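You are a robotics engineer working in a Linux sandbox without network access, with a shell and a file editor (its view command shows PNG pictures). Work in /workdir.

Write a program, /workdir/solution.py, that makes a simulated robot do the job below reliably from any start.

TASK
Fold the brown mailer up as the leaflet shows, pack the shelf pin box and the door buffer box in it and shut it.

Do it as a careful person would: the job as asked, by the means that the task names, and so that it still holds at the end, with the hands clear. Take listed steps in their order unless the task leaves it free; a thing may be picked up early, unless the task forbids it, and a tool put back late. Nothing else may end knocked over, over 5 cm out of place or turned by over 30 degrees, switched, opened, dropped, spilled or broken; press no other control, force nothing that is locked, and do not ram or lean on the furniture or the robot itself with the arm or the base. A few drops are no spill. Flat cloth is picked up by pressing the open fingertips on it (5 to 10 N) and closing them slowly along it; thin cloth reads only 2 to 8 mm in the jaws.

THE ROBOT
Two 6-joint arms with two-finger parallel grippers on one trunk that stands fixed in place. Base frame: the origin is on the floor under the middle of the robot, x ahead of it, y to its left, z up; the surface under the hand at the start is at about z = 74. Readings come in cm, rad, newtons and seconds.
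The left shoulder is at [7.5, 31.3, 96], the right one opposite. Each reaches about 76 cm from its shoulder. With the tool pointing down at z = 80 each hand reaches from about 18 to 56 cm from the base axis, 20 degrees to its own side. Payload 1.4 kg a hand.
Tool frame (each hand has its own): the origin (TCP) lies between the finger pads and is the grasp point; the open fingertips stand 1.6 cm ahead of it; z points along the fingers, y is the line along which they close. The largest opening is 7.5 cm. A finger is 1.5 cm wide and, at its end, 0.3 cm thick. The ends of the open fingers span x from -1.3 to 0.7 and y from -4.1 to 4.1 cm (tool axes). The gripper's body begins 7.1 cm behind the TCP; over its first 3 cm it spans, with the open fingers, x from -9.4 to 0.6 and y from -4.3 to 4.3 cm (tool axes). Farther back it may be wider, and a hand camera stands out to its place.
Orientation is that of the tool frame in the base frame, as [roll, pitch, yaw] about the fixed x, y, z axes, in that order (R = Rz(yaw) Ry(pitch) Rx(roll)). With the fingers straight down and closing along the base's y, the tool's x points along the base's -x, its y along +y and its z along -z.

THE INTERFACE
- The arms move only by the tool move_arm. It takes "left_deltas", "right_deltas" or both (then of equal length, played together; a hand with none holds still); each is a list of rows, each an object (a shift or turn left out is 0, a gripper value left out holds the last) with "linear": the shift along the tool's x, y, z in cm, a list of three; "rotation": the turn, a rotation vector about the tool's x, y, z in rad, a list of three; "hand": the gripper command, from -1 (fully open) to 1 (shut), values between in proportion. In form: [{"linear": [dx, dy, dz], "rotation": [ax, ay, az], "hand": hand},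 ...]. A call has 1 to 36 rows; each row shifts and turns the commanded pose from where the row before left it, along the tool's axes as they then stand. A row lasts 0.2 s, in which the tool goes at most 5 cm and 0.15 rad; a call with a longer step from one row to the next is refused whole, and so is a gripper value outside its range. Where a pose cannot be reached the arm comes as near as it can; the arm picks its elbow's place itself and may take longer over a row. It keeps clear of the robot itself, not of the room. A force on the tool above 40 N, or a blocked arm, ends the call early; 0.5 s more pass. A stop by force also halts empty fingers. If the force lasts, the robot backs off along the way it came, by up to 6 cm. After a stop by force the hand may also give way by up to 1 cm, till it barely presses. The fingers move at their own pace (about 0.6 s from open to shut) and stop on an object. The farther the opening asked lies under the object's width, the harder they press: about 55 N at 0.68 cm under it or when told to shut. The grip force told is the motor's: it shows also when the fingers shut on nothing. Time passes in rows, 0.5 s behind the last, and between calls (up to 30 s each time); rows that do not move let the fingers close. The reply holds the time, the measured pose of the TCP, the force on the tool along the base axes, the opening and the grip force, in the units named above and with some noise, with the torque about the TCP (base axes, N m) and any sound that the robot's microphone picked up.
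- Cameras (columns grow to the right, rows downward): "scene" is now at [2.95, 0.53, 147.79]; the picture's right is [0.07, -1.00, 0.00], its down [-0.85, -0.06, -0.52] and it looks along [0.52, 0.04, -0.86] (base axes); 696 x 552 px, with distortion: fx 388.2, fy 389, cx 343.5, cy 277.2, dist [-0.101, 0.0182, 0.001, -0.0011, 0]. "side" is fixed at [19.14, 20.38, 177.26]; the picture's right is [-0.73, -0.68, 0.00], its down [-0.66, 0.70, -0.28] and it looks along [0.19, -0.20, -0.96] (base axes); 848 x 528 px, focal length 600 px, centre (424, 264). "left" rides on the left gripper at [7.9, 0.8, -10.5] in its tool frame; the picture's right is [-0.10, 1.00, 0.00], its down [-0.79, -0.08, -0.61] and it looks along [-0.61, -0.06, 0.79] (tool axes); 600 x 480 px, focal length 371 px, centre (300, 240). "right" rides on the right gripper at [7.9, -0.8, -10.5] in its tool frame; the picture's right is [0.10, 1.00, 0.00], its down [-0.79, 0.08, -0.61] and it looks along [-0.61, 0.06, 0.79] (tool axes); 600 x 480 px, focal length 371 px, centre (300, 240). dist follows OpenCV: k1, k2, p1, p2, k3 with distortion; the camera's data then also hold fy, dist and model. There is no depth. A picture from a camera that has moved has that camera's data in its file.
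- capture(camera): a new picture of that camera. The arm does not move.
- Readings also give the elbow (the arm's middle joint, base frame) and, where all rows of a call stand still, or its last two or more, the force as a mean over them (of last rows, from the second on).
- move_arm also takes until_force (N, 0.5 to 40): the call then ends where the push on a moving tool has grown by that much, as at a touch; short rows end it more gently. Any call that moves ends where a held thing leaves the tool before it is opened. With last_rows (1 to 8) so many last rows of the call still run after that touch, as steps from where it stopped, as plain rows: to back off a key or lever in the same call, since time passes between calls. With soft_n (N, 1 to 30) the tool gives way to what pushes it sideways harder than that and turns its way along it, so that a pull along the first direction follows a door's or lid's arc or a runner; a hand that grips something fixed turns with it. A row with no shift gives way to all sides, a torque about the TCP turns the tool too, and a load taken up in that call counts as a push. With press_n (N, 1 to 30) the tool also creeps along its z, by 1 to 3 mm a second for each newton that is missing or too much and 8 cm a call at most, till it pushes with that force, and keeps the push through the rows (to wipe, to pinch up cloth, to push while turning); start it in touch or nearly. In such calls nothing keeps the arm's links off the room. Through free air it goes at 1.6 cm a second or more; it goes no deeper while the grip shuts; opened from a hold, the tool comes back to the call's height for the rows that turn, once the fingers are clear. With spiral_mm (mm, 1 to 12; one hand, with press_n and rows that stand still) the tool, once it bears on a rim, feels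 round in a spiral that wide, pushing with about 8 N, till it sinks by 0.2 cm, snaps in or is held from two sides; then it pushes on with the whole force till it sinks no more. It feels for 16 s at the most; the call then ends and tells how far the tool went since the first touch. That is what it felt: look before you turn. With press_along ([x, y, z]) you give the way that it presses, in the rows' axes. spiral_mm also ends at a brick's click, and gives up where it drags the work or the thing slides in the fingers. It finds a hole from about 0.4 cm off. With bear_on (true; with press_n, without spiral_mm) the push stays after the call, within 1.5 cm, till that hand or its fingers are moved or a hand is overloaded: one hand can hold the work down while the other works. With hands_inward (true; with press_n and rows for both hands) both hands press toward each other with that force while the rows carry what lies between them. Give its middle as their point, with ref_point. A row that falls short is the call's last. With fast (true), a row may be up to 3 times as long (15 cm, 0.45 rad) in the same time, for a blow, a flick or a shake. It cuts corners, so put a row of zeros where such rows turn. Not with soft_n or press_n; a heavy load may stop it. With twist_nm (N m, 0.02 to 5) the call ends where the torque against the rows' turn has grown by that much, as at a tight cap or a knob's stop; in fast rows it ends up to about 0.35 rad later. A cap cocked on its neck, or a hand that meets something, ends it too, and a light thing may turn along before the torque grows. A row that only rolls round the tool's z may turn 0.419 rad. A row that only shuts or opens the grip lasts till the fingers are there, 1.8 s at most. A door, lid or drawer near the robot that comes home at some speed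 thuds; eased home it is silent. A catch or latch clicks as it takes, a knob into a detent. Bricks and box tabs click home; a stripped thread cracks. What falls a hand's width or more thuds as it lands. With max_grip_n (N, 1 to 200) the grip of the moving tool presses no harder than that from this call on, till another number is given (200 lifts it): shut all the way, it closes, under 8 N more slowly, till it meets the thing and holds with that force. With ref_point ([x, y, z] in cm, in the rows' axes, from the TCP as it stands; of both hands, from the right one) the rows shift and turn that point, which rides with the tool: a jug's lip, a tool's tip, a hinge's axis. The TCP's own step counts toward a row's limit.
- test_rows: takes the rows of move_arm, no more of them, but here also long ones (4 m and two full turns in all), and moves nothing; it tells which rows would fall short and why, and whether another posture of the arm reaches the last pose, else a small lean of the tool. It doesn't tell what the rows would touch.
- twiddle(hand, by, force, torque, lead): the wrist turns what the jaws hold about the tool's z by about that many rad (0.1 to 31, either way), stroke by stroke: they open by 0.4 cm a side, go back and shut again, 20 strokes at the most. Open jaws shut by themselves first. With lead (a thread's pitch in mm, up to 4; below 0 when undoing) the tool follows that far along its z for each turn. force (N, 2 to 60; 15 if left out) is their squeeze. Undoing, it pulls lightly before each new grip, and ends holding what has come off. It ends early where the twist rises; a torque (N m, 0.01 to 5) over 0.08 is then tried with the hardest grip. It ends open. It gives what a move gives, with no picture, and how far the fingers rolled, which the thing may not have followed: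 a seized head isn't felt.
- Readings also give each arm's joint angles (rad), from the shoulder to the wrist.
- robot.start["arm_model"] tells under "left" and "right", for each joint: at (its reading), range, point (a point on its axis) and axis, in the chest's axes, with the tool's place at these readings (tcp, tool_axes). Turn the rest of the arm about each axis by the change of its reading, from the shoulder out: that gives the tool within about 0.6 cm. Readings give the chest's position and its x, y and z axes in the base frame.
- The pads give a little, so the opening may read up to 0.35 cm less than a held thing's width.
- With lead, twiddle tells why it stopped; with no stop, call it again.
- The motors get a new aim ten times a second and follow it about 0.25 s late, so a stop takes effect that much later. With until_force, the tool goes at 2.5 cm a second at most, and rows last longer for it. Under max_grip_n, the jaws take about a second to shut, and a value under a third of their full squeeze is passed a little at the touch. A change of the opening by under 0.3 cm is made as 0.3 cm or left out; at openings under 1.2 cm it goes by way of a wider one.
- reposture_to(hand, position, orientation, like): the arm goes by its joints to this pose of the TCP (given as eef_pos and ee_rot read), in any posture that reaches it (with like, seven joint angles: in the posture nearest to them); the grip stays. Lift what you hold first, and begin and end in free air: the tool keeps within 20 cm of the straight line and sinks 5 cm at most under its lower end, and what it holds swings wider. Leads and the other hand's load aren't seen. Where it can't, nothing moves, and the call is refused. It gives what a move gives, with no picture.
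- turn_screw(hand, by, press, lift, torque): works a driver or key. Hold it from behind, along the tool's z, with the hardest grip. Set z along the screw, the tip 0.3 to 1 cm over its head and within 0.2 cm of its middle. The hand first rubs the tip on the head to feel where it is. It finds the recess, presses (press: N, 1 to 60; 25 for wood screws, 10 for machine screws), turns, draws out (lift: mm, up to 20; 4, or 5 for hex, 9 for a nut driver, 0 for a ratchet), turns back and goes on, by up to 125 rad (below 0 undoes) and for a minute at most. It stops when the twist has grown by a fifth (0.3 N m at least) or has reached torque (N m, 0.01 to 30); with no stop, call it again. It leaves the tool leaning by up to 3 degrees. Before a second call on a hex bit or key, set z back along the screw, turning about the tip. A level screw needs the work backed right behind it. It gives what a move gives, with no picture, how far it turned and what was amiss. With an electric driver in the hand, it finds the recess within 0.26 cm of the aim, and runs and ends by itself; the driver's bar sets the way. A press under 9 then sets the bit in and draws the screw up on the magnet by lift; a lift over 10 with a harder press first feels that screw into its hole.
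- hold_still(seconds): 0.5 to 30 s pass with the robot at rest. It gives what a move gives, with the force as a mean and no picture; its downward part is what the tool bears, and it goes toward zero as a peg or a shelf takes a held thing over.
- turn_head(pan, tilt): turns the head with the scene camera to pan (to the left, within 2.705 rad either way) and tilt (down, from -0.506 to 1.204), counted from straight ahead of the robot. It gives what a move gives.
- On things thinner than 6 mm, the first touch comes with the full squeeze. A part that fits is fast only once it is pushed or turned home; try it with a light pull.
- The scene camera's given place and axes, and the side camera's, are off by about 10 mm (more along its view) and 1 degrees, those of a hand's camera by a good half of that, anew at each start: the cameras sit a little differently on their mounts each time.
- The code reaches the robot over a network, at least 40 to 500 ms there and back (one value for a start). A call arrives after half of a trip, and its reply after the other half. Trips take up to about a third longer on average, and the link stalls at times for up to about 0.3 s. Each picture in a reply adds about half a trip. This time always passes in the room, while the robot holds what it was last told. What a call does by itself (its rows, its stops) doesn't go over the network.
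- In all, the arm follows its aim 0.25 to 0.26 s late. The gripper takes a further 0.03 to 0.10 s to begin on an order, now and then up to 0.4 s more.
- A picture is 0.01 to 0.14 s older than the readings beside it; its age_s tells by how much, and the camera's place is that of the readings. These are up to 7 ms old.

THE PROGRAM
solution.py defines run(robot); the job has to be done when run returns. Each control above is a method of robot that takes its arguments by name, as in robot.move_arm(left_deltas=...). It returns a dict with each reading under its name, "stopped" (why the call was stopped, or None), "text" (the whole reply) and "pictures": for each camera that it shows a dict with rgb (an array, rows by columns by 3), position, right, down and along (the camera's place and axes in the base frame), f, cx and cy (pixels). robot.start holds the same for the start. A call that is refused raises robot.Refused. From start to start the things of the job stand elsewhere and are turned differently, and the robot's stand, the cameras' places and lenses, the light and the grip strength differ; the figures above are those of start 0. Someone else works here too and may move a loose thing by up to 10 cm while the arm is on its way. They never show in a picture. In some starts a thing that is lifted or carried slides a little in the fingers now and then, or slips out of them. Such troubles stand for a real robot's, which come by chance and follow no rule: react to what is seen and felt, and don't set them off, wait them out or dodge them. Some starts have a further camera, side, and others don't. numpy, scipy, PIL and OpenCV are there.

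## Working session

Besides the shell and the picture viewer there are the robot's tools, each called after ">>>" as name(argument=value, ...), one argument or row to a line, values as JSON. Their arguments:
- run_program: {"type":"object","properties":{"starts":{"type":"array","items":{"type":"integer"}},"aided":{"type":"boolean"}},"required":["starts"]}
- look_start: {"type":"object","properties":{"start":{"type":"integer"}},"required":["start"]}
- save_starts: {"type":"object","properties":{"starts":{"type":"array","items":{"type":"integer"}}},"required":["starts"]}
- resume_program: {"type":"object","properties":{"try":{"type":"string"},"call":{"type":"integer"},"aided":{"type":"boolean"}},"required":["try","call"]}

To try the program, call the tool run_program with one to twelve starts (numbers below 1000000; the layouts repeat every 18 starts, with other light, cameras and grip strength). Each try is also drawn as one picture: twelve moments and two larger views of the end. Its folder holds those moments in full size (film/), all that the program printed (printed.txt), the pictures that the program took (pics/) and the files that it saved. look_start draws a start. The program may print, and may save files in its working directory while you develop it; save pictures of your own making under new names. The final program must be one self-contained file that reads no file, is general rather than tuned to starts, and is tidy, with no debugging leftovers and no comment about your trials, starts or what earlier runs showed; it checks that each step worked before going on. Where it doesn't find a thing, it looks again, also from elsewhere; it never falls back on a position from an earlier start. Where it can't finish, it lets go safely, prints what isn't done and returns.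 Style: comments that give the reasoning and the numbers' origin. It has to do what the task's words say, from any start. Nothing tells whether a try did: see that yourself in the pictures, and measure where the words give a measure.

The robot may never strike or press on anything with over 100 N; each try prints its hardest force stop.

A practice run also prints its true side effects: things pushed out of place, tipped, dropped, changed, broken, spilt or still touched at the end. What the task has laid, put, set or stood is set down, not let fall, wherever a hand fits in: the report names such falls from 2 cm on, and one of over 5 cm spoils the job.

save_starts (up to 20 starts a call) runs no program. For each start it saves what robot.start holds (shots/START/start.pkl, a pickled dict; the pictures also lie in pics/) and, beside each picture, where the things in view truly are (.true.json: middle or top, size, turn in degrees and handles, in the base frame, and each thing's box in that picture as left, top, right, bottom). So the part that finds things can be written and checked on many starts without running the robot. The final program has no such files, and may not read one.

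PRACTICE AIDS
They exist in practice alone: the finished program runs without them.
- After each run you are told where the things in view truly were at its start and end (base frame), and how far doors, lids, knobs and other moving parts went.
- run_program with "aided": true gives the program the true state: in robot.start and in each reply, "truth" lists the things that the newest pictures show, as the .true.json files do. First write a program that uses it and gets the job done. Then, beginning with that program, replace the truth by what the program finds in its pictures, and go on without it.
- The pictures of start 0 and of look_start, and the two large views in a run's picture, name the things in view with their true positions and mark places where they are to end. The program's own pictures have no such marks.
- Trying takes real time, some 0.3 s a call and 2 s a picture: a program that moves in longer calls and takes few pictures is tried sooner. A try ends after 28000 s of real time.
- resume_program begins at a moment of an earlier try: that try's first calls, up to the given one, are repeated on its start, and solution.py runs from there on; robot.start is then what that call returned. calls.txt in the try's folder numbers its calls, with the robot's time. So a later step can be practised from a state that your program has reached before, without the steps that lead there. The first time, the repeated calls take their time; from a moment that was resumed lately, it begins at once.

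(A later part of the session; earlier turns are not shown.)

>>> run_program(
  starts=[189,190,214,219,210,301,302,303,304,305,306,307],
  aided=true,
)

```text
start 189: the program ran to its end; ended at 1015 s after 385 calls; force stops 0; side effects: none; picture: runs/080_start189/film.png
truly, at the start (base frame, cm): brown mailer middle [26.9, 11.8, 74.1], turned -107.0 degrees; shelf pin box middle [42.6, 38.3, 74.9], turned 132.0 degrees; brown mailer inside top [27.3, 11.7, 74.3], turned -107.0 degrees; door buffer box middle [53.5, -11.9, 74.9], turned -132.0 degrees; brown mailer left outer wall middle [31.0, 25.2, 74.1], turned to 0.0 degrees (shut 90.0, open 0.0); brown mailer left wall top middle [32.0, 28.6, 74.1], turned to 0.0 degrees (shut 90.0, open 0.0); brown mailer left inner wall middle [32.9, 31.8, 74.1], turned to 0.0 degrees (shut 90.0, open 0.0); brown mailer left front ear middle [21.5, 27.5, 74.1], turned to -0.0 degrees (shut 90.0, open 0.0); brown mailer left back ear middle [40.1, 21.9, 74.1], turned to 0.0 degrees (shut 90.0, open 0.0); brown mailer front wall middle [17.6, 14.6, 74.1], turned to 0.0 degrees (shut 90.0, open 0.0); brown mailer back wall middle [36.3, 9.0, 74.1], turned to -0.0 degrees (shut 90.0, open 0.0); brown mailer left lid wing middle [49.2, 17.7, 74.1], turned to 0.0 degrees (shut 90.0, open 0.0); brown mailer lid middle [45.5, 6.2, 74.1], turned to -0.0 degrees (shut 90.0, open 0.0); brown mailer right inner wall middle [20.9, -8.2, 74.1], turned to 0.0 degrees (shut 90.0, open 0.0); brown mailer right outer wall middle [22.9, -1.6, 74.1], turned to 0.0 degrees (shut 90.0, open 0.0); brown mailer right back ear middle [32.3, -3.9, 74.1], turned to 0.0 degrees (shut 90.0, open 0.0)
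truly, at the end (base frame, cm): brown mailer middle [42.3, 0.6, 74.1], turned -83.0 degrees; shelf pin box middle [42.2, 4.6, 75.2], turned -174.0 degrees; brown mailer inside top [42.7, 0.7, 74.3], turned -83.0 degrees; door buffer box middle [43.4, -3.1, 75.2], turned -173.0 degrees; brown mailer left wall top middle [41.1, 11.1, 80.4], turned to 90.6 degrees (shut 90.0, open 0.0)
truly, parts that move: brown mailer left outer wall turns from 90 (shut) to 0 (open) degrees: 0 at the start, 0 to 90.5 on the way, 89.6 at the end; brown mailer left wall top turns from 90 (shut) to 0 (open) degrees: 0 at the start, -0.1 to 99.1 on the way, 90.6 at the end; brown mailer left inner wall turns from 90 (shut) to 0 (open) degrees: 0 at the start, 0 to 109 on the way, 88.8 at the end; brown mailer left front ear turns from 90 (shut) to 0 (open) degrees: -0 at the start, -26.4 to 158.1 on the way, 89.6 at the end; brown mailer left back ear turns from 90 (shut) to 0 (open) degrees: 0 at the start, -20.4 to 160.8 on the way, 89.6 at the end; brown mailer front wall turns from 90 (shut) to 0 (open) degrees: 0 at the start, 0 to 145.8 on the way, 89.4 at the end; brown mailer back wall turns from 90 (shut) to 0 (open) degrees: -0 at the start, -0 to 143.7 on the way, 91 at the end; brown mailer left lid wing turns from 90 (shut) to 0 (open) degrees: 0 at the start, 0 to 172 on the way, 99.6 at the end

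start 190: the program ran to its end; ended at 1182 s after 429 calls; force stops 0; side effects: none; picture: runs/080_start190/film.png
truly, at the start (base frame, cm): brown mailer middle [42.7, 14.4, 74.1], turned -114.0 degrees; shelf pin box middle [60.9, 42.1, 74.9], turned 161.0 degrees; brown mailer inside top [43.1, 14.3, 74.3], turned -114.0 degrees; door buffer box middle [36.4, -20.1, 74.9], turned 111.0 degrees; brown mailer right inner wall middle [34.2, -4.7, 74.1], turned to 0.0 degrees (shut 90.0, open 0.0); brown mailer right wall top middle [35.6, -1.5, 74.1], turned to 0.0 degrees (shut 90.0, open 0.0); brown mailer right front ear middle [28.4, 6.1, 74.1], turned to -0.0 degrees (shut 90.0, open 0.0); brown mailer right outer wall middle [37.0, 1.6, 74.1], turned to 0.0 degrees (shut 90.0, open 0.0); brown mailer right back ear middle [46.1, -1.8, 74.1], turned to 0.0 degrees (shut 90.0, open 0.0); brown mailer front wall middle [33.8, 18.4, 74.1], turned to 0.0 degrees (shut 90.0, open 0.0); brown mailer back wall middle [51.7, 10.4, 74.1], turned to -0.0 degrees (shut 90.0, open 0.0); brown mailer right lid wing middle [55.7, -4.6, 74.1], turned to 0.0 degrees (shut 90.0, open 0.0); brown mailer left front ear middle [39.4, 30.7, 74.1], turned to -0.0 degrees (shut 90.0, open 0.0); brown mailer lid middle [60.5, 6.5, 74.1], turned to -0.0 degrees (shut 90.0, open 0.0); brown mailer left inner wall middle [51.2, 33.5, 74.1], turned to 0.0 degrees (shut 90.0, open 0.0); brown mailer left outer wall middle [48.4, 27.2, 74.1], turned to 0.0 degrees (shut 90.0, open 0.0)
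truly, at the end (base frame, cm): brown mailer middle [41.2, 1.0, 74.1], turned -86.0 degrees; shelf pin box middle [41.2, 5.0, 75.2], turned -177.0 degrees; door buffer box middle [41.9, -3.3, 75.2], turned -176.0 degrees; brown mailer left wall top middle [40.3, 11.5, 80.4], turned to 92.2 degrees (shut 90.0, open 0.0); brown mailer left front ear middle [36.7, 11.2, 77.2], turned to 89.6 degrees (shut 90.0, open 0.0)
truly, parts that move: brown mailer right inner wall turns from 90 (shut) to 0 (open) degrees: 0 at the start, 0 to 109 on the way, 89.8 at the end; brown mailer right wall top turns from 90 (shut) to 0 (open) degrees: 0 at the start, -0.1 to 98.9 on the way, 89.5 at the end; brown mailer right front ear turns from 90 (shut) to 0 (open) degrees: -0 at the start, -18.7 to 147 on the way, 89.6 at the end; brown mailer right outer wall turns from 90 (shut) to 0 (open) degrees: 0 at the start, 0 to 90.4 on the way, 89.6 at the end; brown mailer right back ear turns from 90 (shut) to 0 (open) degrees: 0 at the start, -19.8 to 150.3 on the way, 89.6 at the end; brown mailer front wall turns from 90 (shut) to 0 (open) degrees: 0 at the start, 0 to 143 on the way, 89.3 at the end; brown mailer back wall turns from 90 (shut) to 0 (open) degrees: -0 at the start, -0 to 143.4 on the way, 91.1 at the end; brown mailer right lid wing turns from 90 (shut) to 0 (open) degrees: 0 at the start, 0 to 172 on the way, 100 at the end
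Trouble while trying to pack the shelf pin box: stopped in row 6 (left hand): the held thing left the tool; the commanded pose is now the measured one
Trouble while trying to pack the shelf pin box: stopped in row 5 (left hand): the held thing left the tool; the commanded pose is now the measured one

start 214: the program ran to its end; ended at 991 s after 384 calls; force stops 0; side effects: none; picture: runs/080_start214/film.png
truly, at the start (base frame, cm): brown mailer middle [35.1, -3.2, 74.1], turned -76.0 degrees; shelf pin box middle [34.5, 32.6, 74.9], turned -167.0 degrees; brown mailer inside top [35.5, -3.1, 74.3], turned -76.0 degrees; door buffer box middle [50.1, -38.7, 74.9], turned -131.0 degrees; brown mailer left outer wall middle [31.8, 10.4, 74.1], turned to 0.0 degrees (shut 90.0, open 0.0); brown mailer left wall top middle [31.0, 13.8, 74.1], turned to 0.0 degrees (shut 90.0, open 0.0); brown mailer left inner wall middle [30.2, 17.1, 74.1], turned to 0.0 degrees (shut 90.0, open 0.0); brown mailer left front ear middle [22.6, 7.6, 74.1], turned to -0.0 degrees (shut 90.0, open 0.0); brown mailer left back ear middle [41.4, 12.1, 74.1], turned to 0.0 degrees (shut 90.0, open 0.0); brown mailer front wall middle [25.6, -5.5, 74.1], turned to 0.0 degrees (shut 90.0, open 0.0); brown mailer back wall middle [44.7, -0.9, 74.1], turned to -0.0 degrees (shut 90.0, open 0.0); brown mailer right front ear middle [28.9, -18.6, 74.1], turned to -0.0 degrees (shut 90.0, open 0.0); brown mailer right outer wall middle [38.4, -16.8, 74.1], turned to 0.0 degrees (shut 90.0, open 0.0); brown mailer left lid wing middle [51.3, 13.1, 74.1], turned to 0.0 degrees (shut 90.0, open 0.0); brown mailer right wall top middle [39.3, -20.2, 74.1], turned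 to 0.0 degrees (shut 90.0, open 0.0); brown mailer right inner wall middle [40.1, -23.6, 74.1], turned to 0.0 degrees (shut 90.0, open 0.0)
truly, at the end (base frame, cm): brown mailer middle [40.2, -0.2, 74.1], turned -87.0 degrees; shelf pin box middle [40.4, 3.7, 75.2], turned -177.0 degrees; brown mailer inside top [40.6, -0.2, 74.3], turned -87.0 degrees; door buffer box middle [40.6, -4.5, 75.2], turned -177.0 degrees; brown mailer right front ear middle [37.0, -10.9, 77.2], turned to 89.6 degrees (shut 90.0, open 0.0); brown mailer right wall top middle [40.7, -10.7, 80.4], turned to 90.5 degrees (shut 90.0, open 0.0); brown mailer left wall top middle [39.6, 10.3, 80.4], turned to 91.5 degrees (shut 90.0, open 0.0)
truly, parts that move: brown mailer left outer wall turns from 90 (shut) to 0 (open) degrees: 0 at the start, 0 to 90.5 on the way, 89.6 at the end; brown mailer left wall top turns from 90 (shut) to 0 (open) degrees: 0 at the start, -0.1 to 99.1 on the way, 91.5 at the end; brown mailer left inner wall turns from 90 (shut) to 0 (open) degrees: 0 at the start, 0 to 102.3 on the way, 87.8 at the end; brown mailer left front ear turns from 90 (shut) to 0 (open) degrees: -0 at the start, -23.9 to 160.5 on the way, 89.6 at the end; brown mailer left back ear turns from 90 (shut) to 0 (open) degrees: 0 at the start, -17 to 160 on the way, 89.6 at the end; brown mailer front wall turns from 90 (shut) to 0 (open) degrees: 0 at the start, 0 to 145 on the way, 89.5 at the end; brown mailer back wall turns from 90 (shut) to 0 (open) degrees: -0 at the start, -0 to 142.4 on the way, 90.8 at the end; brown mailer right front ear turns from 90 (shut) to 0 (open) degrees: -0 at the start, -23.9 to 153.5 on the way, 89.6 at the end

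start 219: the program ran to its end; ended at 1070 s after 400 calls; force stops 0; side effects: none; picture: runs/080_start219/film.png
truly, at the start (base frame, cm): brown mailer middle [44.5, 13.1, 74.1], turned -78.0 degrees; shelf pin box middle [53.0, 47.8, 74.9], turned 116.0 degrees; brown mailer inside top [44.9, 13.2, 74.3], turned -78.0 degrees; door buffer box middle [44.9, -29.7, 74.9], turned -117.0 degrees; brown mailer left inner wall middle [40.2, 33.6, 74.1], turned to 0.0 degrees (shut 90.0, open 0.0); brown mailer left wall top middle [40.9, 30.2, 74.1], turned to 0.0 degrees (shut 90.0, open 0.0); brown mailer left front ear middle [32.3, 24.3, 74.1], turned to -0.0 degrees (shut 90.0, open 0.0); brown mailer left outer wall middle [41.6, 26.8, 74.1], turned to 0.0 degrees (shut 90.0, open 0.0); brown mailer left back ear middle [51.2, 28.3, 74.1], turned to 0.0 degrees (shut 90.0, open 0.0); brown mailer right inner wall middle [48.9, -7.4, 74.1], turned to 0.0 degrees (shut 90.0, open 0.0)
truly, at the end (base frame, cm): brown mailer middle [42.0, 0.3, 74.1], turned -90.0 degrees; shelf pin box middle [42.4, 4.2, 75.2], turned 179.0 degrees; brown mailer inside top [42.4, 0.3, 74.3], turned -90.0 degrees; door buffer box middle [42.5, -4.0, 75.2], turned 180.0 degrees; brown mailer left wall top middle [41.9, 10.8, 80.4], turned to 94.2 degrees (shut 90.0, open 0.0); brown mailer left front ear middle [38.3, 10.8, 77.2], turned to 89.6 degrees (shut 90.0, open 0.0)
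truly, parts that move: brown mailer left inner wall turns from 90 (shut) to 0 (open) degrees: 0 at the start, 0 to 106.2 on the way, 85.1 at the end; brown mailer left wall top turns from 90 (shut) to 0 (open) degrees: 0 at the start, -0.1 to 99.1 on the way, 94.2 at the end; brown mailer left front ear turns from 90 (shut) to 0 (open) degrees: -0 at the start, -17.9 to 159.7 on the way, 89.6 at the end; brown mailer left outer wall turns from 90 (shut) to 0 (open) degrees: 0 at the start, 0 to 90.5 on the way, 89.6 at the end; brown mailer left back ear turns from 90 (shut) to 0 (open) degrees: 0 at the start, -12 to 159.6 on the way, 89.6 at the end; brown mailer right inner wall turns from 90 (shut) to 0 (open) degrees: 0 at the start, 0 to 112.1 on the way, 90.7 at the end; brown mailer front wall turns from 90 (shut) to 0 (open) degrees: 0 at the start, 0 to 142.7 on the way, 89.4 at the end; brown mailer back wall turns from 90 (shut) to 0 (open) degrees: -0 at the start, -0 to 140.6 on the way, 91 at the end

start 210: the program ran to its end; ended at 1002 s after 384 calls; force stops 0; side effects: none; picture: runs/080_start210/film.png
truly, at the start (base frame, cm): brown mailer middle [35.7, -10.3, 74.1], turned -105.0 degrees; shelf pin box middle [51.7, 14.7, 74.9], turned 178.0 degrees; brown mailer inside top [36.1, -10.4, 74.3], turned -105.0 degrees; door buffer box middle [43.6, -47.1, 74.9], turned 145.0 degrees; brown mailer right inner wall middle [30.3, -30.5, 74.1], turned to 0.0 degrees (shut 90.0, open 0.0); brown mailer right wall top middle [31.2, -27.2, 74.1], turned to 0.0 degrees (shut 90.0, open 0.0); brown mailer right outer wall middle [32.1, -23.8, 74.1], turned to 0.0 degrees (shut 90.0, open 0.0); brown mailer right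 back ear middle [41.6, -25.8, 74.1], turned to 0.0 degrees (shut 90.0, open 0.0); brown mailer right front ear middle [22.9, -20.8, 74.1], turned to -0.0 degrees (shut 90.0, open 0.0); brown mailer right lid wing middle [51.6, -27.0, 74.1], turned to 0.0 degrees (shut 90.0, open 0.0); brown mailer back wall middle [45.2, -12.8, 74.1], turned to -0.0 degrees (shut 90.0, open 0.0); brown mailer lid middle [54.5, -15.3, 74.1], turned to -0.0 degrees (shut 90.0, open 0.0); brown mailer front wall middle [26.2, -7.8, 74.1], turned to 0.0 degrees (shut 90.0, open 0.0); brown mailer left inner wall middle [41.1, 9.9, 74.1], turned to 0.0 degrees (shut 90.0, open 0.0); brown mailer tuck flap middle [63.5, -17.7, 74.1], turned to -0.0 degrees (shut 90.0, open 0.0); brown mailer left front ear middle [29.8, 5.2, 74.1], turned to -0.0 degrees (shut 90.0, open 0.0)
truly, at the end (base frame, cm): brown mailer middle [44.3, -0.1, 74.1], turned -87.0 degrees; shelf pin box middle [44.3, 3.7, 75.2], turned -178.0 degrees; brown mailer inside top [44.7, -0.1, 74.3], turned -87.0 degrees; door buffer box middle [44.9, -4.4, 75.2], turned -177.0 degrees; brown mailer right front ear middle [41.1, -10.8, 77.2], turned to 89.6 degrees (shut 90.0, open 0.0)
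truly, parts that move: brown mailer right inner wall turns from 90 (shut) to 0 (open) degrees: 0 at the start, 0 to 110.1 on the way, 90.3 at the end; brown mailer right wall top turns from 90 (shut) to 0 (open) degrees: 0 at the start, -0.1 to 98.9 on the way, 89.1 at the end; brown mailer right outer wall turns from 90 (shut) to 0 (open) degrees: 0 at the start, 0 to 90.4 on the way, 89.6 at the end; brown mailer right back ear turns from 90 (shut) to 0 (open) degrees: 0 at the start, -16.9 to 151.5 on the way, 89.6 at the end; brown mailer right front ear turns from 90 (shut) to 0 (open) degrees: -0 at the start, -21.5 to 149.5 on the way, 89.6 at the end; brown mailer right lid wing turns from 90 (shut) to 0 (open) degrees: 0 at the start, 0 to 172 on the way, 99.4 at the end; brown mailer back wall turns from 90 (shut) to 0 (open) degrees: -0 at the start, -0 to 142.4 on the way, 91.1 at the end; brown mailer lid turns from 90 (shut) to 0 (open) degrees: -0 at the start, -78.2 to 90.9 on the way, 90.9 at the end

start 301: the program ran to its end; ended at 894 s after 354 calls; force stops 0; side effects: none; picture: runs/080_start301/film.png
truly, at the start (base frame, cm): brown mailer middle [24.9, 1.6, 74.1], turned -78.0 degrees; shelf pin box middle [59.4, 39.4, 74.9], turned 70.0 degrees; brown mailer inside top [25.3, 1.7, 74.3], turned -78.0 degrees; door buffer box middle [47.2, -44.2, 74.9], turned 169.0 degrees; brown mailer left back ear middle [31.6, 16.8, 74.1], turned to 0.0 degrees (shut 90.0, open 0.0); brown mailer left lid wing middle [41.6, 17.5, 74.1], turned to 0.0 degrees (shut 90.0, open 0.0); brown mailer left outer wall middle [22.0, 15.3, 74.1], turned to 0.0 degrees (shut 90.0, open 0.0); brown mailer back wall middle [34.5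, 3.6, 74.1], turned to -0.0 degrees (shut 90.0, open 0.0); brown mailer left wall top middle [21.3, 18.8, 74.1], turned to 0.0 degrees (shut 90.0, open 0.0); brown mailer lid middle [43.9, 5.6, 74.1], turned to -0.0 degrees (shut 90.0, open 0.0); brown mailer left inner wall middle [20.6, 22.1, 74.1], turned to 0.0 degrees (shut 90.0, open 0.0); brown mailer tuck flap middle [53.0, 7.5, 74.1], turned to -0.0 degrees (shut 90.0, open 0.0); brown mailer right lid wing middle [46.5, -6.2, 74.1], turned to 0.0 degrees (shut 90.0, open 0.0); brown mailer front wall middle [15.3, -0.4, 74.1], turned to 0.0 degrees (shut 90.0, open 0.0); brown mailer right back ear middle [37.1, -9.6, 74.1], turned to 0.0 degrees (shut 90.0, open 0.0); brown mailer right outer wall middle [27.8, -12.1, 74.1], turned to 0.0 degrees (shut 90.0, open 0.0)
truly, at the end (base frame, cm): brown mailer middle [41.1, 1.3, 74.1], turned -94.0 degrees; shelf pin box middle [41.9, 5.2, 75.2], turned -4.0 degrees; brown mailer inside top [41.5, 1.2, 74.3], turned -94.0 degrees; door buffer box middle [41.2, -2.5, 75.2], turned 176.0 degrees; brown mailer right lid wing middle [47.2, -11.2, 87.1], turned to 14.6 degrees (shut 90.0, open 0.0); brown mailer left wall top middle [41.9, 11.8, 80.4], turned to 92.3 degrees (shut 90.0, open 0.0)
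truly, parts that move: brown mailer left back ear turns from 90 (shut) to 0 (open) degrees: 0 at the start, -22.6 to 155.5 on the way, 89.6 at the end; brown mailer left lid wing turns from 90 (shut) to 0 (open) degrees: 0 at the start, 0 to 172 on the way, 99.2 at the end; brown mailer left outer wall turns from 90 (shut) to 0 (open) degrees: 0 at the start, 0 to 90.4 on the way, 89.6 at the end; brown mailer back wall turns from 90 (shut) to 0 (open) degrees: -0 at the start, -0 to 144.5 on the way, 89.9 at the end; brown mailer left wall top turns from 90 (shut) to 0 (open) degrees: 0 at the start, 0 to 99 on the way, 92.3 at the end; brown mailer lid turns from 90 (shut) to 0 (open) degrees: -0 at the start, -79.5 to 12.4 on the way, -7.3 at the end; brown mailer left inner wall turns from 90 (shut) to 0 (open) degrees: 0 at the start, 0 to 104.4 on the way, 87 at the end; brown mailer tuck flap turns from 90 (shut) to 0 (open) degrees: -0 at the start, -1.4 to 1.1 on the way, -1.3 at the end
Trouble while trying to fold in the lid's right wing: there is no card between the right hand's fingers
Trouble while trying to fold in the lid's right wing: there is no card between the right hand's fingers
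Trouble while trying to fold in the lid's right wing: there is no card between the right hand's fingers

start 302: the program ran to its end; ended at 1033 s after 401 calls; force stops 0; side effects: none; picture: runs/080_start302/film.png
truly, at the start (base frame, cm): brown mailer middle [44.7, -1.2, 74.1], turned -120.0 degrees; shelf pin box middle [39.1, 25.2, 74.9], turned -150.0 degrees; brown mailer inside top [45.0, -1.4, 74.3], turned -120.0 degrees; door buffer box middle [52.2, -43.8, 74.9], turned -13.0 degrees; brown mailer right inner wall middle [34.1, -19.2, 74.1], turned to 0.0 degrees (shut 90.0, open 0.0); brown mailer right wall top middle [35.8, -16.2, 74.1], turned to 0.0 degrees (shut 90.0, open 0.0); brown mailer front wall middle [36.2, 3.8, 74.1], turned to 0.0 degrees (shut 90.0, open 0.0); brown mailer right outer wall middle [37.6, -13.2, 74.1], turned to 0.0 degrees (shut 90.0, open 0.0); brown mailer right back ear middle [46.2, -17.7, 74.1], turned to 0.0 degrees (shut 90.0, open 0.0); brown mailer right front ear middle [29.5, -7.9, 74.1], turned to -0.0 degrees (shut 90.0, open 0.0); brown mailer left front ear middle [43.2, 15.4, 74.1], turned to -0.0 degrees (shut 90.0, open 0.0); brown mailer left outer wall middle [51.8, 10.9, 74.1], turned to 0.0 degrees (shut 90.0, open 0.0); brown mailer right lid wing middle [55.4, -21.5, 74.1], turned to 0.0 degrees (shut 90.0, open 0.0); brown mailer left wall top middle [53.5, 13.9, 74.1], turned to 0.0 degrees (shut 90.0, open 0.0); brown mailer back wall middle [53.1, -6.2, 74.1], turned to -0.0 degrees (shut 90.0, open 0.0); brown mailer left inner wall middle [55.3, 16.9, 74.1], turned to 0.0 degrees (shut 90.0, open 0.0)
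truly, at the end (base frame, cm): brown mailer middle [43.7, -0.5, 74.1], turned -85.0 degrees; shelf pin box middle [43.7, 3.6, 75.2], turned -177.0 degrees; brown mailer inside top [44.1, -0.5, 74.3], turned -85.0 degrees; door buffer box middle [44.6, -4.8, 75.2], turned 4.0 degrees
truly, parts that move: brown mailer right inner wall turns from 90 (shut) to 0 (open) degrees: 0 at the start, 0 to 104.1 on the way, 87.5 at the end; brown mailer right wall top turns from 90 (shut) to 0 (open) degrees: 0 at the start, -0.1 to 98.8 on the way, 91.8 at the end; brown mailer front wall turns from 90 (shut) to 0 (open) degrees: 0 at the start, 0 to 146.7 on the way, 89.4 at the end; brown mailer right outer wall turns from 90 (shut) to 0 (open) degrees: 0 at the start, 0 to 90.4 on the way, 89.6 at the end; brown mailer right back ear turns from 90 (shut) to 0 (open) degrees: 0 at the start, -8.8 to 151.6 on the way, 89.6 at the end; brown mailer right front ear turns from 90 (shut) to 0 (open) degrees: -0 at the start, -27.9 to 150.4 on the way, 89.6 at the end; brown mailer left front ear turns from 90 (shut) to 0 (open) degrees: -0 at the start, -27.9 to 159.2 on the way, 89.6 at the end; brown mailer left outer wall turns from 90 (shut) to 0 (open) degrees: 0 at the start, 0 to 90.4 on the way, 89.6 at the end

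start 303: the program ran to its end; ended at 1031 s after 393 calls; force stops 0; side effects: none; picture: runs/080_start303/film.png
truly, at the start (base frame, cm): brown mailer middle [25.6, -3.6, 74.1], turned -101.0 degrees; shelf pin box middle [40.7, 26.9, 74.9], turned 158.0 degrees; brown mailer inside top [26.0, -3.7, 74.3], turned -101.0 degrees; door buffer box middle [54.3, -32.7, 74.9], turned 11.0 degrees; brown mailer right back ear middle [32.5, -18.7, 74.1], turned to 0.0 degrees (shut 90.0, open 0.0); brown mailer right outer wall middle [22.9, -17.3, 74.1], turned to 0.0 degrees (shut 90.0, open 0.0); brown mailer back wall middle [35.2, -5.5, 74.1], turned to -0.0 degrees (shut 90.0, open 0.0); brown mailer right wall top middle [22.2, -20.7, 74.1], turned to 0.0 degrees (shut 90.0, open 0.0); brown mailer left outer wall middle [28.3, 10.2, 74.1], turned to 0.0 degrees (shut 90.0, open 0.0); brown mailer left wall top middle [28.9, 13.6, 74.1], turned to 0.0 degrees (shut 90.0, open 0.0); brown mailer right lid wing middle [42.5, -19.2, 74.1], turned to 0.0 degrees (shut 90.0, open 0.0); brown mailer left front ear middle [18.7, 11.5, 74.1], turned to -0.0 degrees (shut 90.0, open 0.0); brown mailer right inner wall middle [21.6, -24.1, 74.1], turned to 0.0 degrees (shut 90.0, open 0.0); brown mailer left inner wall middle [29.6, 17.0, 74.1], turned to 0.0 degrees (shut 90.0, open 0.0); brown mailer lid middle [44.7, -7.3, 74.1], turned to -0.0 degrees (shut 90.0, open 0.0); brown mailer left back ear middle [37.7, 7.8, 74.1], turned to 0.0 degrees (shut 90.0, open 0.0)
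truly, at the end (base frame, cm): brown mailer middle [42.5, 1.1, 74.1], turned -82.0 degrees; shelf pin box middle [42.4, 5.0, 75.2], turned -173.0 degrees; brown mailer inside top [42.9, 1.2, 74.3], turned -82.0 degrees; door buffer box middle [43.4, -3.3, 75.2], turned 7.0 degrees; brown mailer left wall top middle [41.1, 11.5, 80.4], turned to 91.5 degrees (shut 90.0, open 0.0)
truly, parts that move: brown mailer right back ear turns from 90 (shut) to 0 (open) degrees: 0 at the start, -14.4 to 152.4 on the way, 89.6 at the end; brown mailer right outer wall turns from 90 (shut) to 0 (open) degrees: 0 at the start, 0 to 90.4 on the way, 89.6 at the end; brown mailer back wall turns from 90 (shut) to 0 (open) degrees: -0 at the start, -0 to 141.8 on the way, 91 at the end; brown mailer right wall top turns from 90 (shut) to 0 (open) degrees: 0 at the start, -0.1 to 98 on the way, 90 at the end; brown mailer left outer wall turns from 90 (shut) to 0 (open) degrees: 0 at the start, 0 to 90.4 on the way, 89.6 at the end; brown mailer left wall top turns from 90 (shut) to 0 (open) degrees: 0 at the start, -0.1 to 99.2 on the way, 91.5 at the end; brown mailer right lid wing turns from 90 (shut) to 0 (open) degrees: 0 at the start, 0 to 172 on the way, 99.4 at the end; brown mailer left front ear turns from 90 (shut) to 0 (open) degrees: -0 at the start, -27.9 to 157.2 on the way, 89.6 at the end

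start 304: the program ran to its end; ended at 989 s after 384 calls; force stops 0; side effects: none; picture: runs/080_start304/film.png
truly, at the start (base frame, cm): brown mailer middle [35.1, -3.2, 74.1], turned -76.0 degrees; shelf pin box middle [34.5, 32.6, 74.9], turned -167.0 degrees; brown mailer inside top [35.5, -3.1, 74.3], turned -76.0 degrees; door buffer box middle [50.1, -38.7, 74.9], turned -131.0 degrees; brown mailer left outer wall middle [31.8, 10.4, 74.1], turned to 0.0 degrees (shut 90.0, open 0.0); brown mailer left wall top middle [31.0, 13.8, 74.1], turned to 0.0 degrees (shut 90.0, open 0.0); brown mailer left inner wall middle [30.2, 17.1, 74.1], turned to 0.0 degrees (shut 90.0, open 0.0); brown mailer right front ear middle [28.9, -18.6, 74.1], turned to -0.0 degrees (shut 90.0, open 0.0); brown mailer left front ear middle [22.6, 7.6, 74.1], turned to -0.0 degrees (shut 90.0, open 0.0); brown mailer left back ear middle [41.4, 12.1, 74.1], turned to 0.0 degrees (shut 90.0, open 0.0); brown mailer right outer wall middle [38.4, -16.8, 74.1], turned to 0.0 degrees (shut 90.0, open 0.0); brown mailer front wall middle [25.6, -5.5, 74.1], turned to 0.0 degrees (shut 90.0, open 0.0); brown mailer right wall top middle [39.3, -20.2, 74.1], turned to 0.0 degrees (shut 90.0, open 0.0); brown mailer right inner wall middle [40.1, -23.6, 74.1], turned to 0.0 degrees (shut 90.0, open 0.0); brown mailer back wall middle [44.7, -0.9, 74.1], turned to -0.0 degrees (shut 90.0, open 0.0); brown mailer right back ear middle [47.7, -14.1, 74.1], turned to 0.0 degrees (shut 90.0, open 0.0)
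truly, at the end (base frame, cm): brown mailer middle [40.6, -0.3, 74.1], turned -83.0 degrees; shelf pin box middle [40.7, 3.6, 75.2], turned -174.0 degrees; brown mailer inside top [41.0, -0.3, 74.3], turned -83.0 degrees; door buffer box middle [41.5, -4.7, 75.2], turned -173.0 degrees; brown mailer left wall top middle [39.3, 10.1, 80.4], turned to 90.5 degrees (shut 90.0, open 0.0)
truly, parts that move: brown mailer left outer wall turns from 90 (shut) to 0 (open) degrees: 0 at the start, 0 to 90.4 on the way, 89.6 at the end; brown mailer left wall top turns from 90 (shut) to 0 (open) degrees: 0 at the start, -0.1 to 99.2 on the way, 90.5 at the end; brown mailer left inner wall turns from 90 (shut) to 0 (open) degrees: 0 at the start, 0 to 109.2 on the way, 88.9 at the end; brown mailer right front ear turns from 90 (shut) to 0 (open) degrees: -0 at the start, -24.4 to 150.9 on the way, 89.6 at the end; brown mailer left front ear turns from 90 (shut) to 0 (open) degrees: -0 at the start, -24.4 to 161.3 on the way, 89.6 at the end; brown mailer left back ear turns from 90 (shut) to 0 (open) degrees: 0 at the start, -17 to 155.9 on the way, 89.6 at the end; brown mailer right outer wall turns from 90 (shut) to 0 (open) degrees: 0 at the start, 0 to 90.4 on the way, 89.6 at the end; brown mailer front wall turns from 90 (shut) to 0 (open) degrees: 0 at the start, 0 to 145.1 on the way, 89.5 at the end

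start 305: the program ran to its end; ended at 1038 s after 402 calls; force stops 0; side effects: none; picture: runs/080_start305/film.png
truly, at the start (base frame, cm): brown mailer middle [31.5, -2.2, 74.1], turned -59.0 degrees; shelf pin box middle [46.4, 26.7, 74.9], turned -2.0 degrees; brown mailer inside top [31.8, -2.0, 74.3], turned -59.0 degrees; door buffer box middle [64.1, -38.9, 74.9], turned -102.0 degrees; brown mailer right front ear middle [30.0, -18.7, 74.1], turned to -0.0 degrees (shut 90.0, open 0.0); brown mailer right wall top middle [40.4, -17.2, 74.1], turned to 0.0 degrees (shut 90.0, open 0.0); brown mailer left back ear middle [32.9, 14.3, 74.1], turned to 0.0 degrees (shut 90.0, open 0.0); brown mailer right outer wall middle [38.6, -14.2, 74.1], turned to 0.0 degrees (shut 90.0, open 0.0); brown mailer right inner wall middle [42.1, -20.2, 74.1], turned to 0.0 degrees (shut 90.0, open 0.0); brown mailer back wall middle [39.9, 2.8, 74.1], turned to -0.0 degrees (shut 90.0, open 0.0); brown mailer left outer wall middle [24.3, 9.9, 74.1], turned to 0.0 degrees (shut 90.0, open 0.0); brown mailer left wall top middle [22.5, 12.9, 74.1], turned to 0.0 degrees (shut 90.0, open 0.0); brown mailer left lid wing middle [42.2, 18.2, 74.1], turned to 0.0 degrees (shut 90.0, open 0.0); brown mailer left inner wall middle [20.8, 15.8, 74.1], turned to 0.0 degrees (shut 90.0, open 0.0); brown mailer lid middle [48.2, 7.7, 74.1], turned to -0.0 degrees (shut 90.0, open 0.0); brown mailer right back ear middle [46.6, -8.9, 74.1], turned to 0.0 degrees (shut 90.0, open 0.0)
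truly, at the end (base frame, cm): brown mailer middle [42.6, -0.1, 74.1], turned -87.0 degrees; shelf pin box middle [42.7, 3.6, 75.2], turned 2.0 degrees; brown mailer inside top [43.0, -0.1, 74.3], turned -87.0 degrees; door buffer box middle [43.0, -4.3, 75.2], turned 3.0 degrees; brown mailer left wall top middle [42.1, 10.4, 80.4], turned to 93.6 degrees (shut 90.0, open 0.0)
truly, parts that move: brown mailer right front ear turns from 90 (shut) to 0 (open) degrees: -0 at the start, -17.6 to 153.5 on the way, 89.6 at the end; brown mailer right wall top turns from 90 (shut) to 0 (open) degrees: 0 at the start, -0.1 to 98.9 on the way, 90.3 at the end; brown mailer left back ear turns from 90 (shut) to 0 (open) degrees: 0 at the start, -10.1 to 156.9 on the way, 89.6 at the end; brown mailer right outer wall turns from 90 (shut) to 0 (open) degrees: 0 at the start, 0 to 90.4 on the way, 89.6 at the end; brown mailer right inner wall turns from 90 (shut) to 0 (open) degrees: 0 at the start, 0 to 110.5 on the way, 89 at the end; brown mailer back wall turns from 90 (shut) to 0 (open) degrees: -0 at the start, -0 to 139.7 on the way, 91 at the end; brown mailer left outer wall turns from 90 (shut) to 0 (open) degrees: 0 at the start, 0 to 90.4 on the way, 89.6 at the end; brown mailer left wall top turns from 90 (shut) to 0 (open) degrees: 0 at the start, -0.1 to 99 on the way, 93.6 at the end

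start 306: the program ran to its end; ended at 1068 s after 391 calls; force stops 0; side effects: none; picture: runs/080_start306/film.png
truly, at the start (base frame, cm): brown mailer middle [31.7, 6.2, 74.1], turned -125.0 degrees; shelf pin box middle [38.4, 38.9, 74.9], turned 140.0 degrees; brown mailer inside top [32.0, 6.0, 74.3], turned -125.0 degrees; door buffer box middle [43.2, -28.3, 74.9], turned 30.0 degrees; brown mailer right back ear middle [31.9, -10.4, 74.1], turned to 0.0 degrees (shut 90.0, open 0.0); brown mailer left wall top middle [41.7, 20.5, 74.1], turned to 0.0 degrees (shut 90.0, open 0.0); brown mailer left inner wall middle [43.6, 23.3, 74.1], turned to 0.0 degrees (shut 90.0, open 0.0); brown mailer left outer wall middle [39.7, 17.7, 74.1], turned to 0.0 degrees (shut 90.0, open 0.0); brown mailer left front ear middle [31.5, 22.8, 74.1], turned to -0.0 degrees (shut 90.0, open 0.0); brown mailer right outer wall middle [23.7, -5.3, 74.1], turned to 0.0 degrees (shut 90.0, open 0.0); brown mailer right wall top middle [21.7, -8.2, 74.1], turned to 0.0 degrees (shut 90.0, open 0.0); brown mailer right lid wing middle [40.9, -14.9, 74.1], turned to 0.0 degrees (shut 90.0, open 0.0); brown mailer right inner wall middle [19.7, -11.0, 74.1], turned to 0.0 degrees (shut 90.0, open 0.0); brown mailer back wall middle [39.7, 0.6, 74.1], turned to -0.0 degrees (shut 90.0, open 0.0); brown mailer left back ear middle [47.3, 11.7, 74.1], turned to 0.0 degrees (shut 90.0, open 0.0); brown mailer lid middle [47.7, -4.9, 74.1], turned to -0.0 degrees (shut 90.0, open 0.0)
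truly, at the end (base frame, cm): brown mailer middle [42.8, -2.0, 74.1], turned -89.0 degrees; shelf pin box middle [43.3, 2.0, 75.2], turned -180.0 degrees; brown mailer inside top [43.2, -2.0, 74.3], turned -89.0 degrees; door buffer box middle [43.2, -6.4, 75.2], turned 1.0 degrees
truly, parts that move: brown mailer right back ear turns from 90 (shut) to 0 (open) degrees: 0 at the start, -14.6 to 149.5 on the way, 89.6 at the end; brown mailer left wall top turns from 90 (shut) to 0 (open) degrees: 0 at the start, -0.1 to 99.2 on the way, 90.6 at the end; brown mailer left inner wall turns from 90 (shut) to 0 (open) degrees: 0 at the start, 0 to 109.1 on the way, 88.7 at the end; brown mailer left outer wall turns from 90 (shut) to 0 (open) degrees: 0 at the start, 0 to 90.4 on the way, 89.6 at the end; brown mailer left front ear turns from 90 (shut) to 0 (open) degrees: -0 at the start, -24 to 156.3 on the way, 89.6 at the end; brown mailer right outer wall turns from 90 (shut) to 0 (open) degrees: 0 at the start, 0 to 90.4 on the way, 89.6 at the end; brown mailer right wall top turns from 90 (shut) to 0 (open) degrees: 0 at the start, -0.1 to 99.4 on the way, 89.7 at the end; brown mailer right lid wing turns from 90 (shut) to 0 (open) degrees: 0 at the start, 0 to 172 on the way, 99.8 at the end

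start 307: the program ran to its end; ended at 1036 s after 392 calls; force stops 0; side effects: none; picture: runs/080_start307/film.png
truly, at the start (base frame, cm): brown mailer middle [28.6, 3.6, 74.1], turned -65.0 degrees; shelf pin box middle [39.4, 36.8, 74.9], turned -160.0 degrees; brown mailer inside top [28.9, 3.8, 74.3], turned -65.0 degrees; door buffer box middle [43.1, -24.3, 74.9], turned 171.0 degrees; brown mailer right outer wall middle [34.5, -9.0, 74.1], turned to 0.0 degrees (shut 90.0, open 0.0); brown mailer right wall top middle [36.0, -12.2, 74.1], turned to 0.0 degrees (shut 90.0, open 0.0); brown mailer right front ear middle [25.6, -12.7, 74.1], turned to -0.0 degrees (shut 90.0, open 0.0); brown mailer left back ear middle [31.5, 19.9, 74.1], turned to 0.0 degrees (shut 90.0, open 0.0); brown mailer right inner wall middle [37.5, -15.3, 74.1], turned to 0.0 degrees (shut 90.0, open 0.0); brown mailer left lid wing middle [41.1, 22.9, 74.1], turned to 0.0 degrees (shut 90.0, open 0.0); brown mailer right back ear middle [43.1, -4.4, 74.1], turned to 0.0 degrees (shut 90.0, open 0.0); brown mailer left wall top middle [21.1, 19.4, 74.1], turned to 0.0 degrees (shut 90.0, open 0.0); brown mailer left outer wall middle [22.6, 16.3, 74.1], turned to 0.0 degrees (shut 90.0, open 0.0); brown mailer left inner wall middle [19.6, 22.5, 74.1], turned to 0.0 degrees (shut 90.0, open 0.0); brown mailer front wall middle [19.7, -0.6, 74.1], turned to 0.0 degrees (shut 90.0, open 0.0); brown mailer back wall middle [37.4, 7.8, 74.1], turned to -0.0 degrees (shut 90.0, open 0.0)
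truly, at the end (base frame, cm): brown mailer middle [40.8, 0.1, 74.1], turned -84.0 degrees; shelf pin box middle [40.7, 3.7, 75.2], turned -175.0 degrees; door buffer box middle [41.8, -4.4, 75.2], turned -174.0 degrees; brown mailer left wall top middle [39.7, 10.5, 80.4], turned to 93.5 degrees (shut 90.0, open 0.0)
truly, parts that move: brown mailer right outer wall turns from 90 (shut) to 0 (open) degrees: 0 at the start, -0.1 to 90.4 on the way, 89.6 at the end; brown mailer right wall top turns from 90 (shut) to 0 (open) degrees: 0 at the start, -0.1 to 97.8 on the way, 89.8 at the end; brown mailer right front ear turns from 90 (shut) to 0 (open) degrees: -0 at the start, -24.7 to 155.1 on the way, 89.6 at the end; brown mailer left back ear turns from 90 (shut) to 0 (open) degrees: 0 at the start, -17 to 159.4 on the way, 89.6 at the end; brown mailer right inner wall turns from 90 (shut) to 0 (open) degrees: 0 at the start, 0 to 110.7 on the way, 89.5 at the end; brown mailer left lid wing turns from 90 (shut) to 0 (open) degrees: 0 at the start, 0 to 172 on the way, 99.3 at the end; brown mailer right back ear turns from 90 (shut) to 0 (open) degrees: 0 at the start, -17 to 150.6 on the way, 89.6 at the end; brown mailer left wall top turns from 90 (shut) to 0 (open) degrees: 0 at the start, -0.1 to 99 on the way, 93.5 at the end
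```

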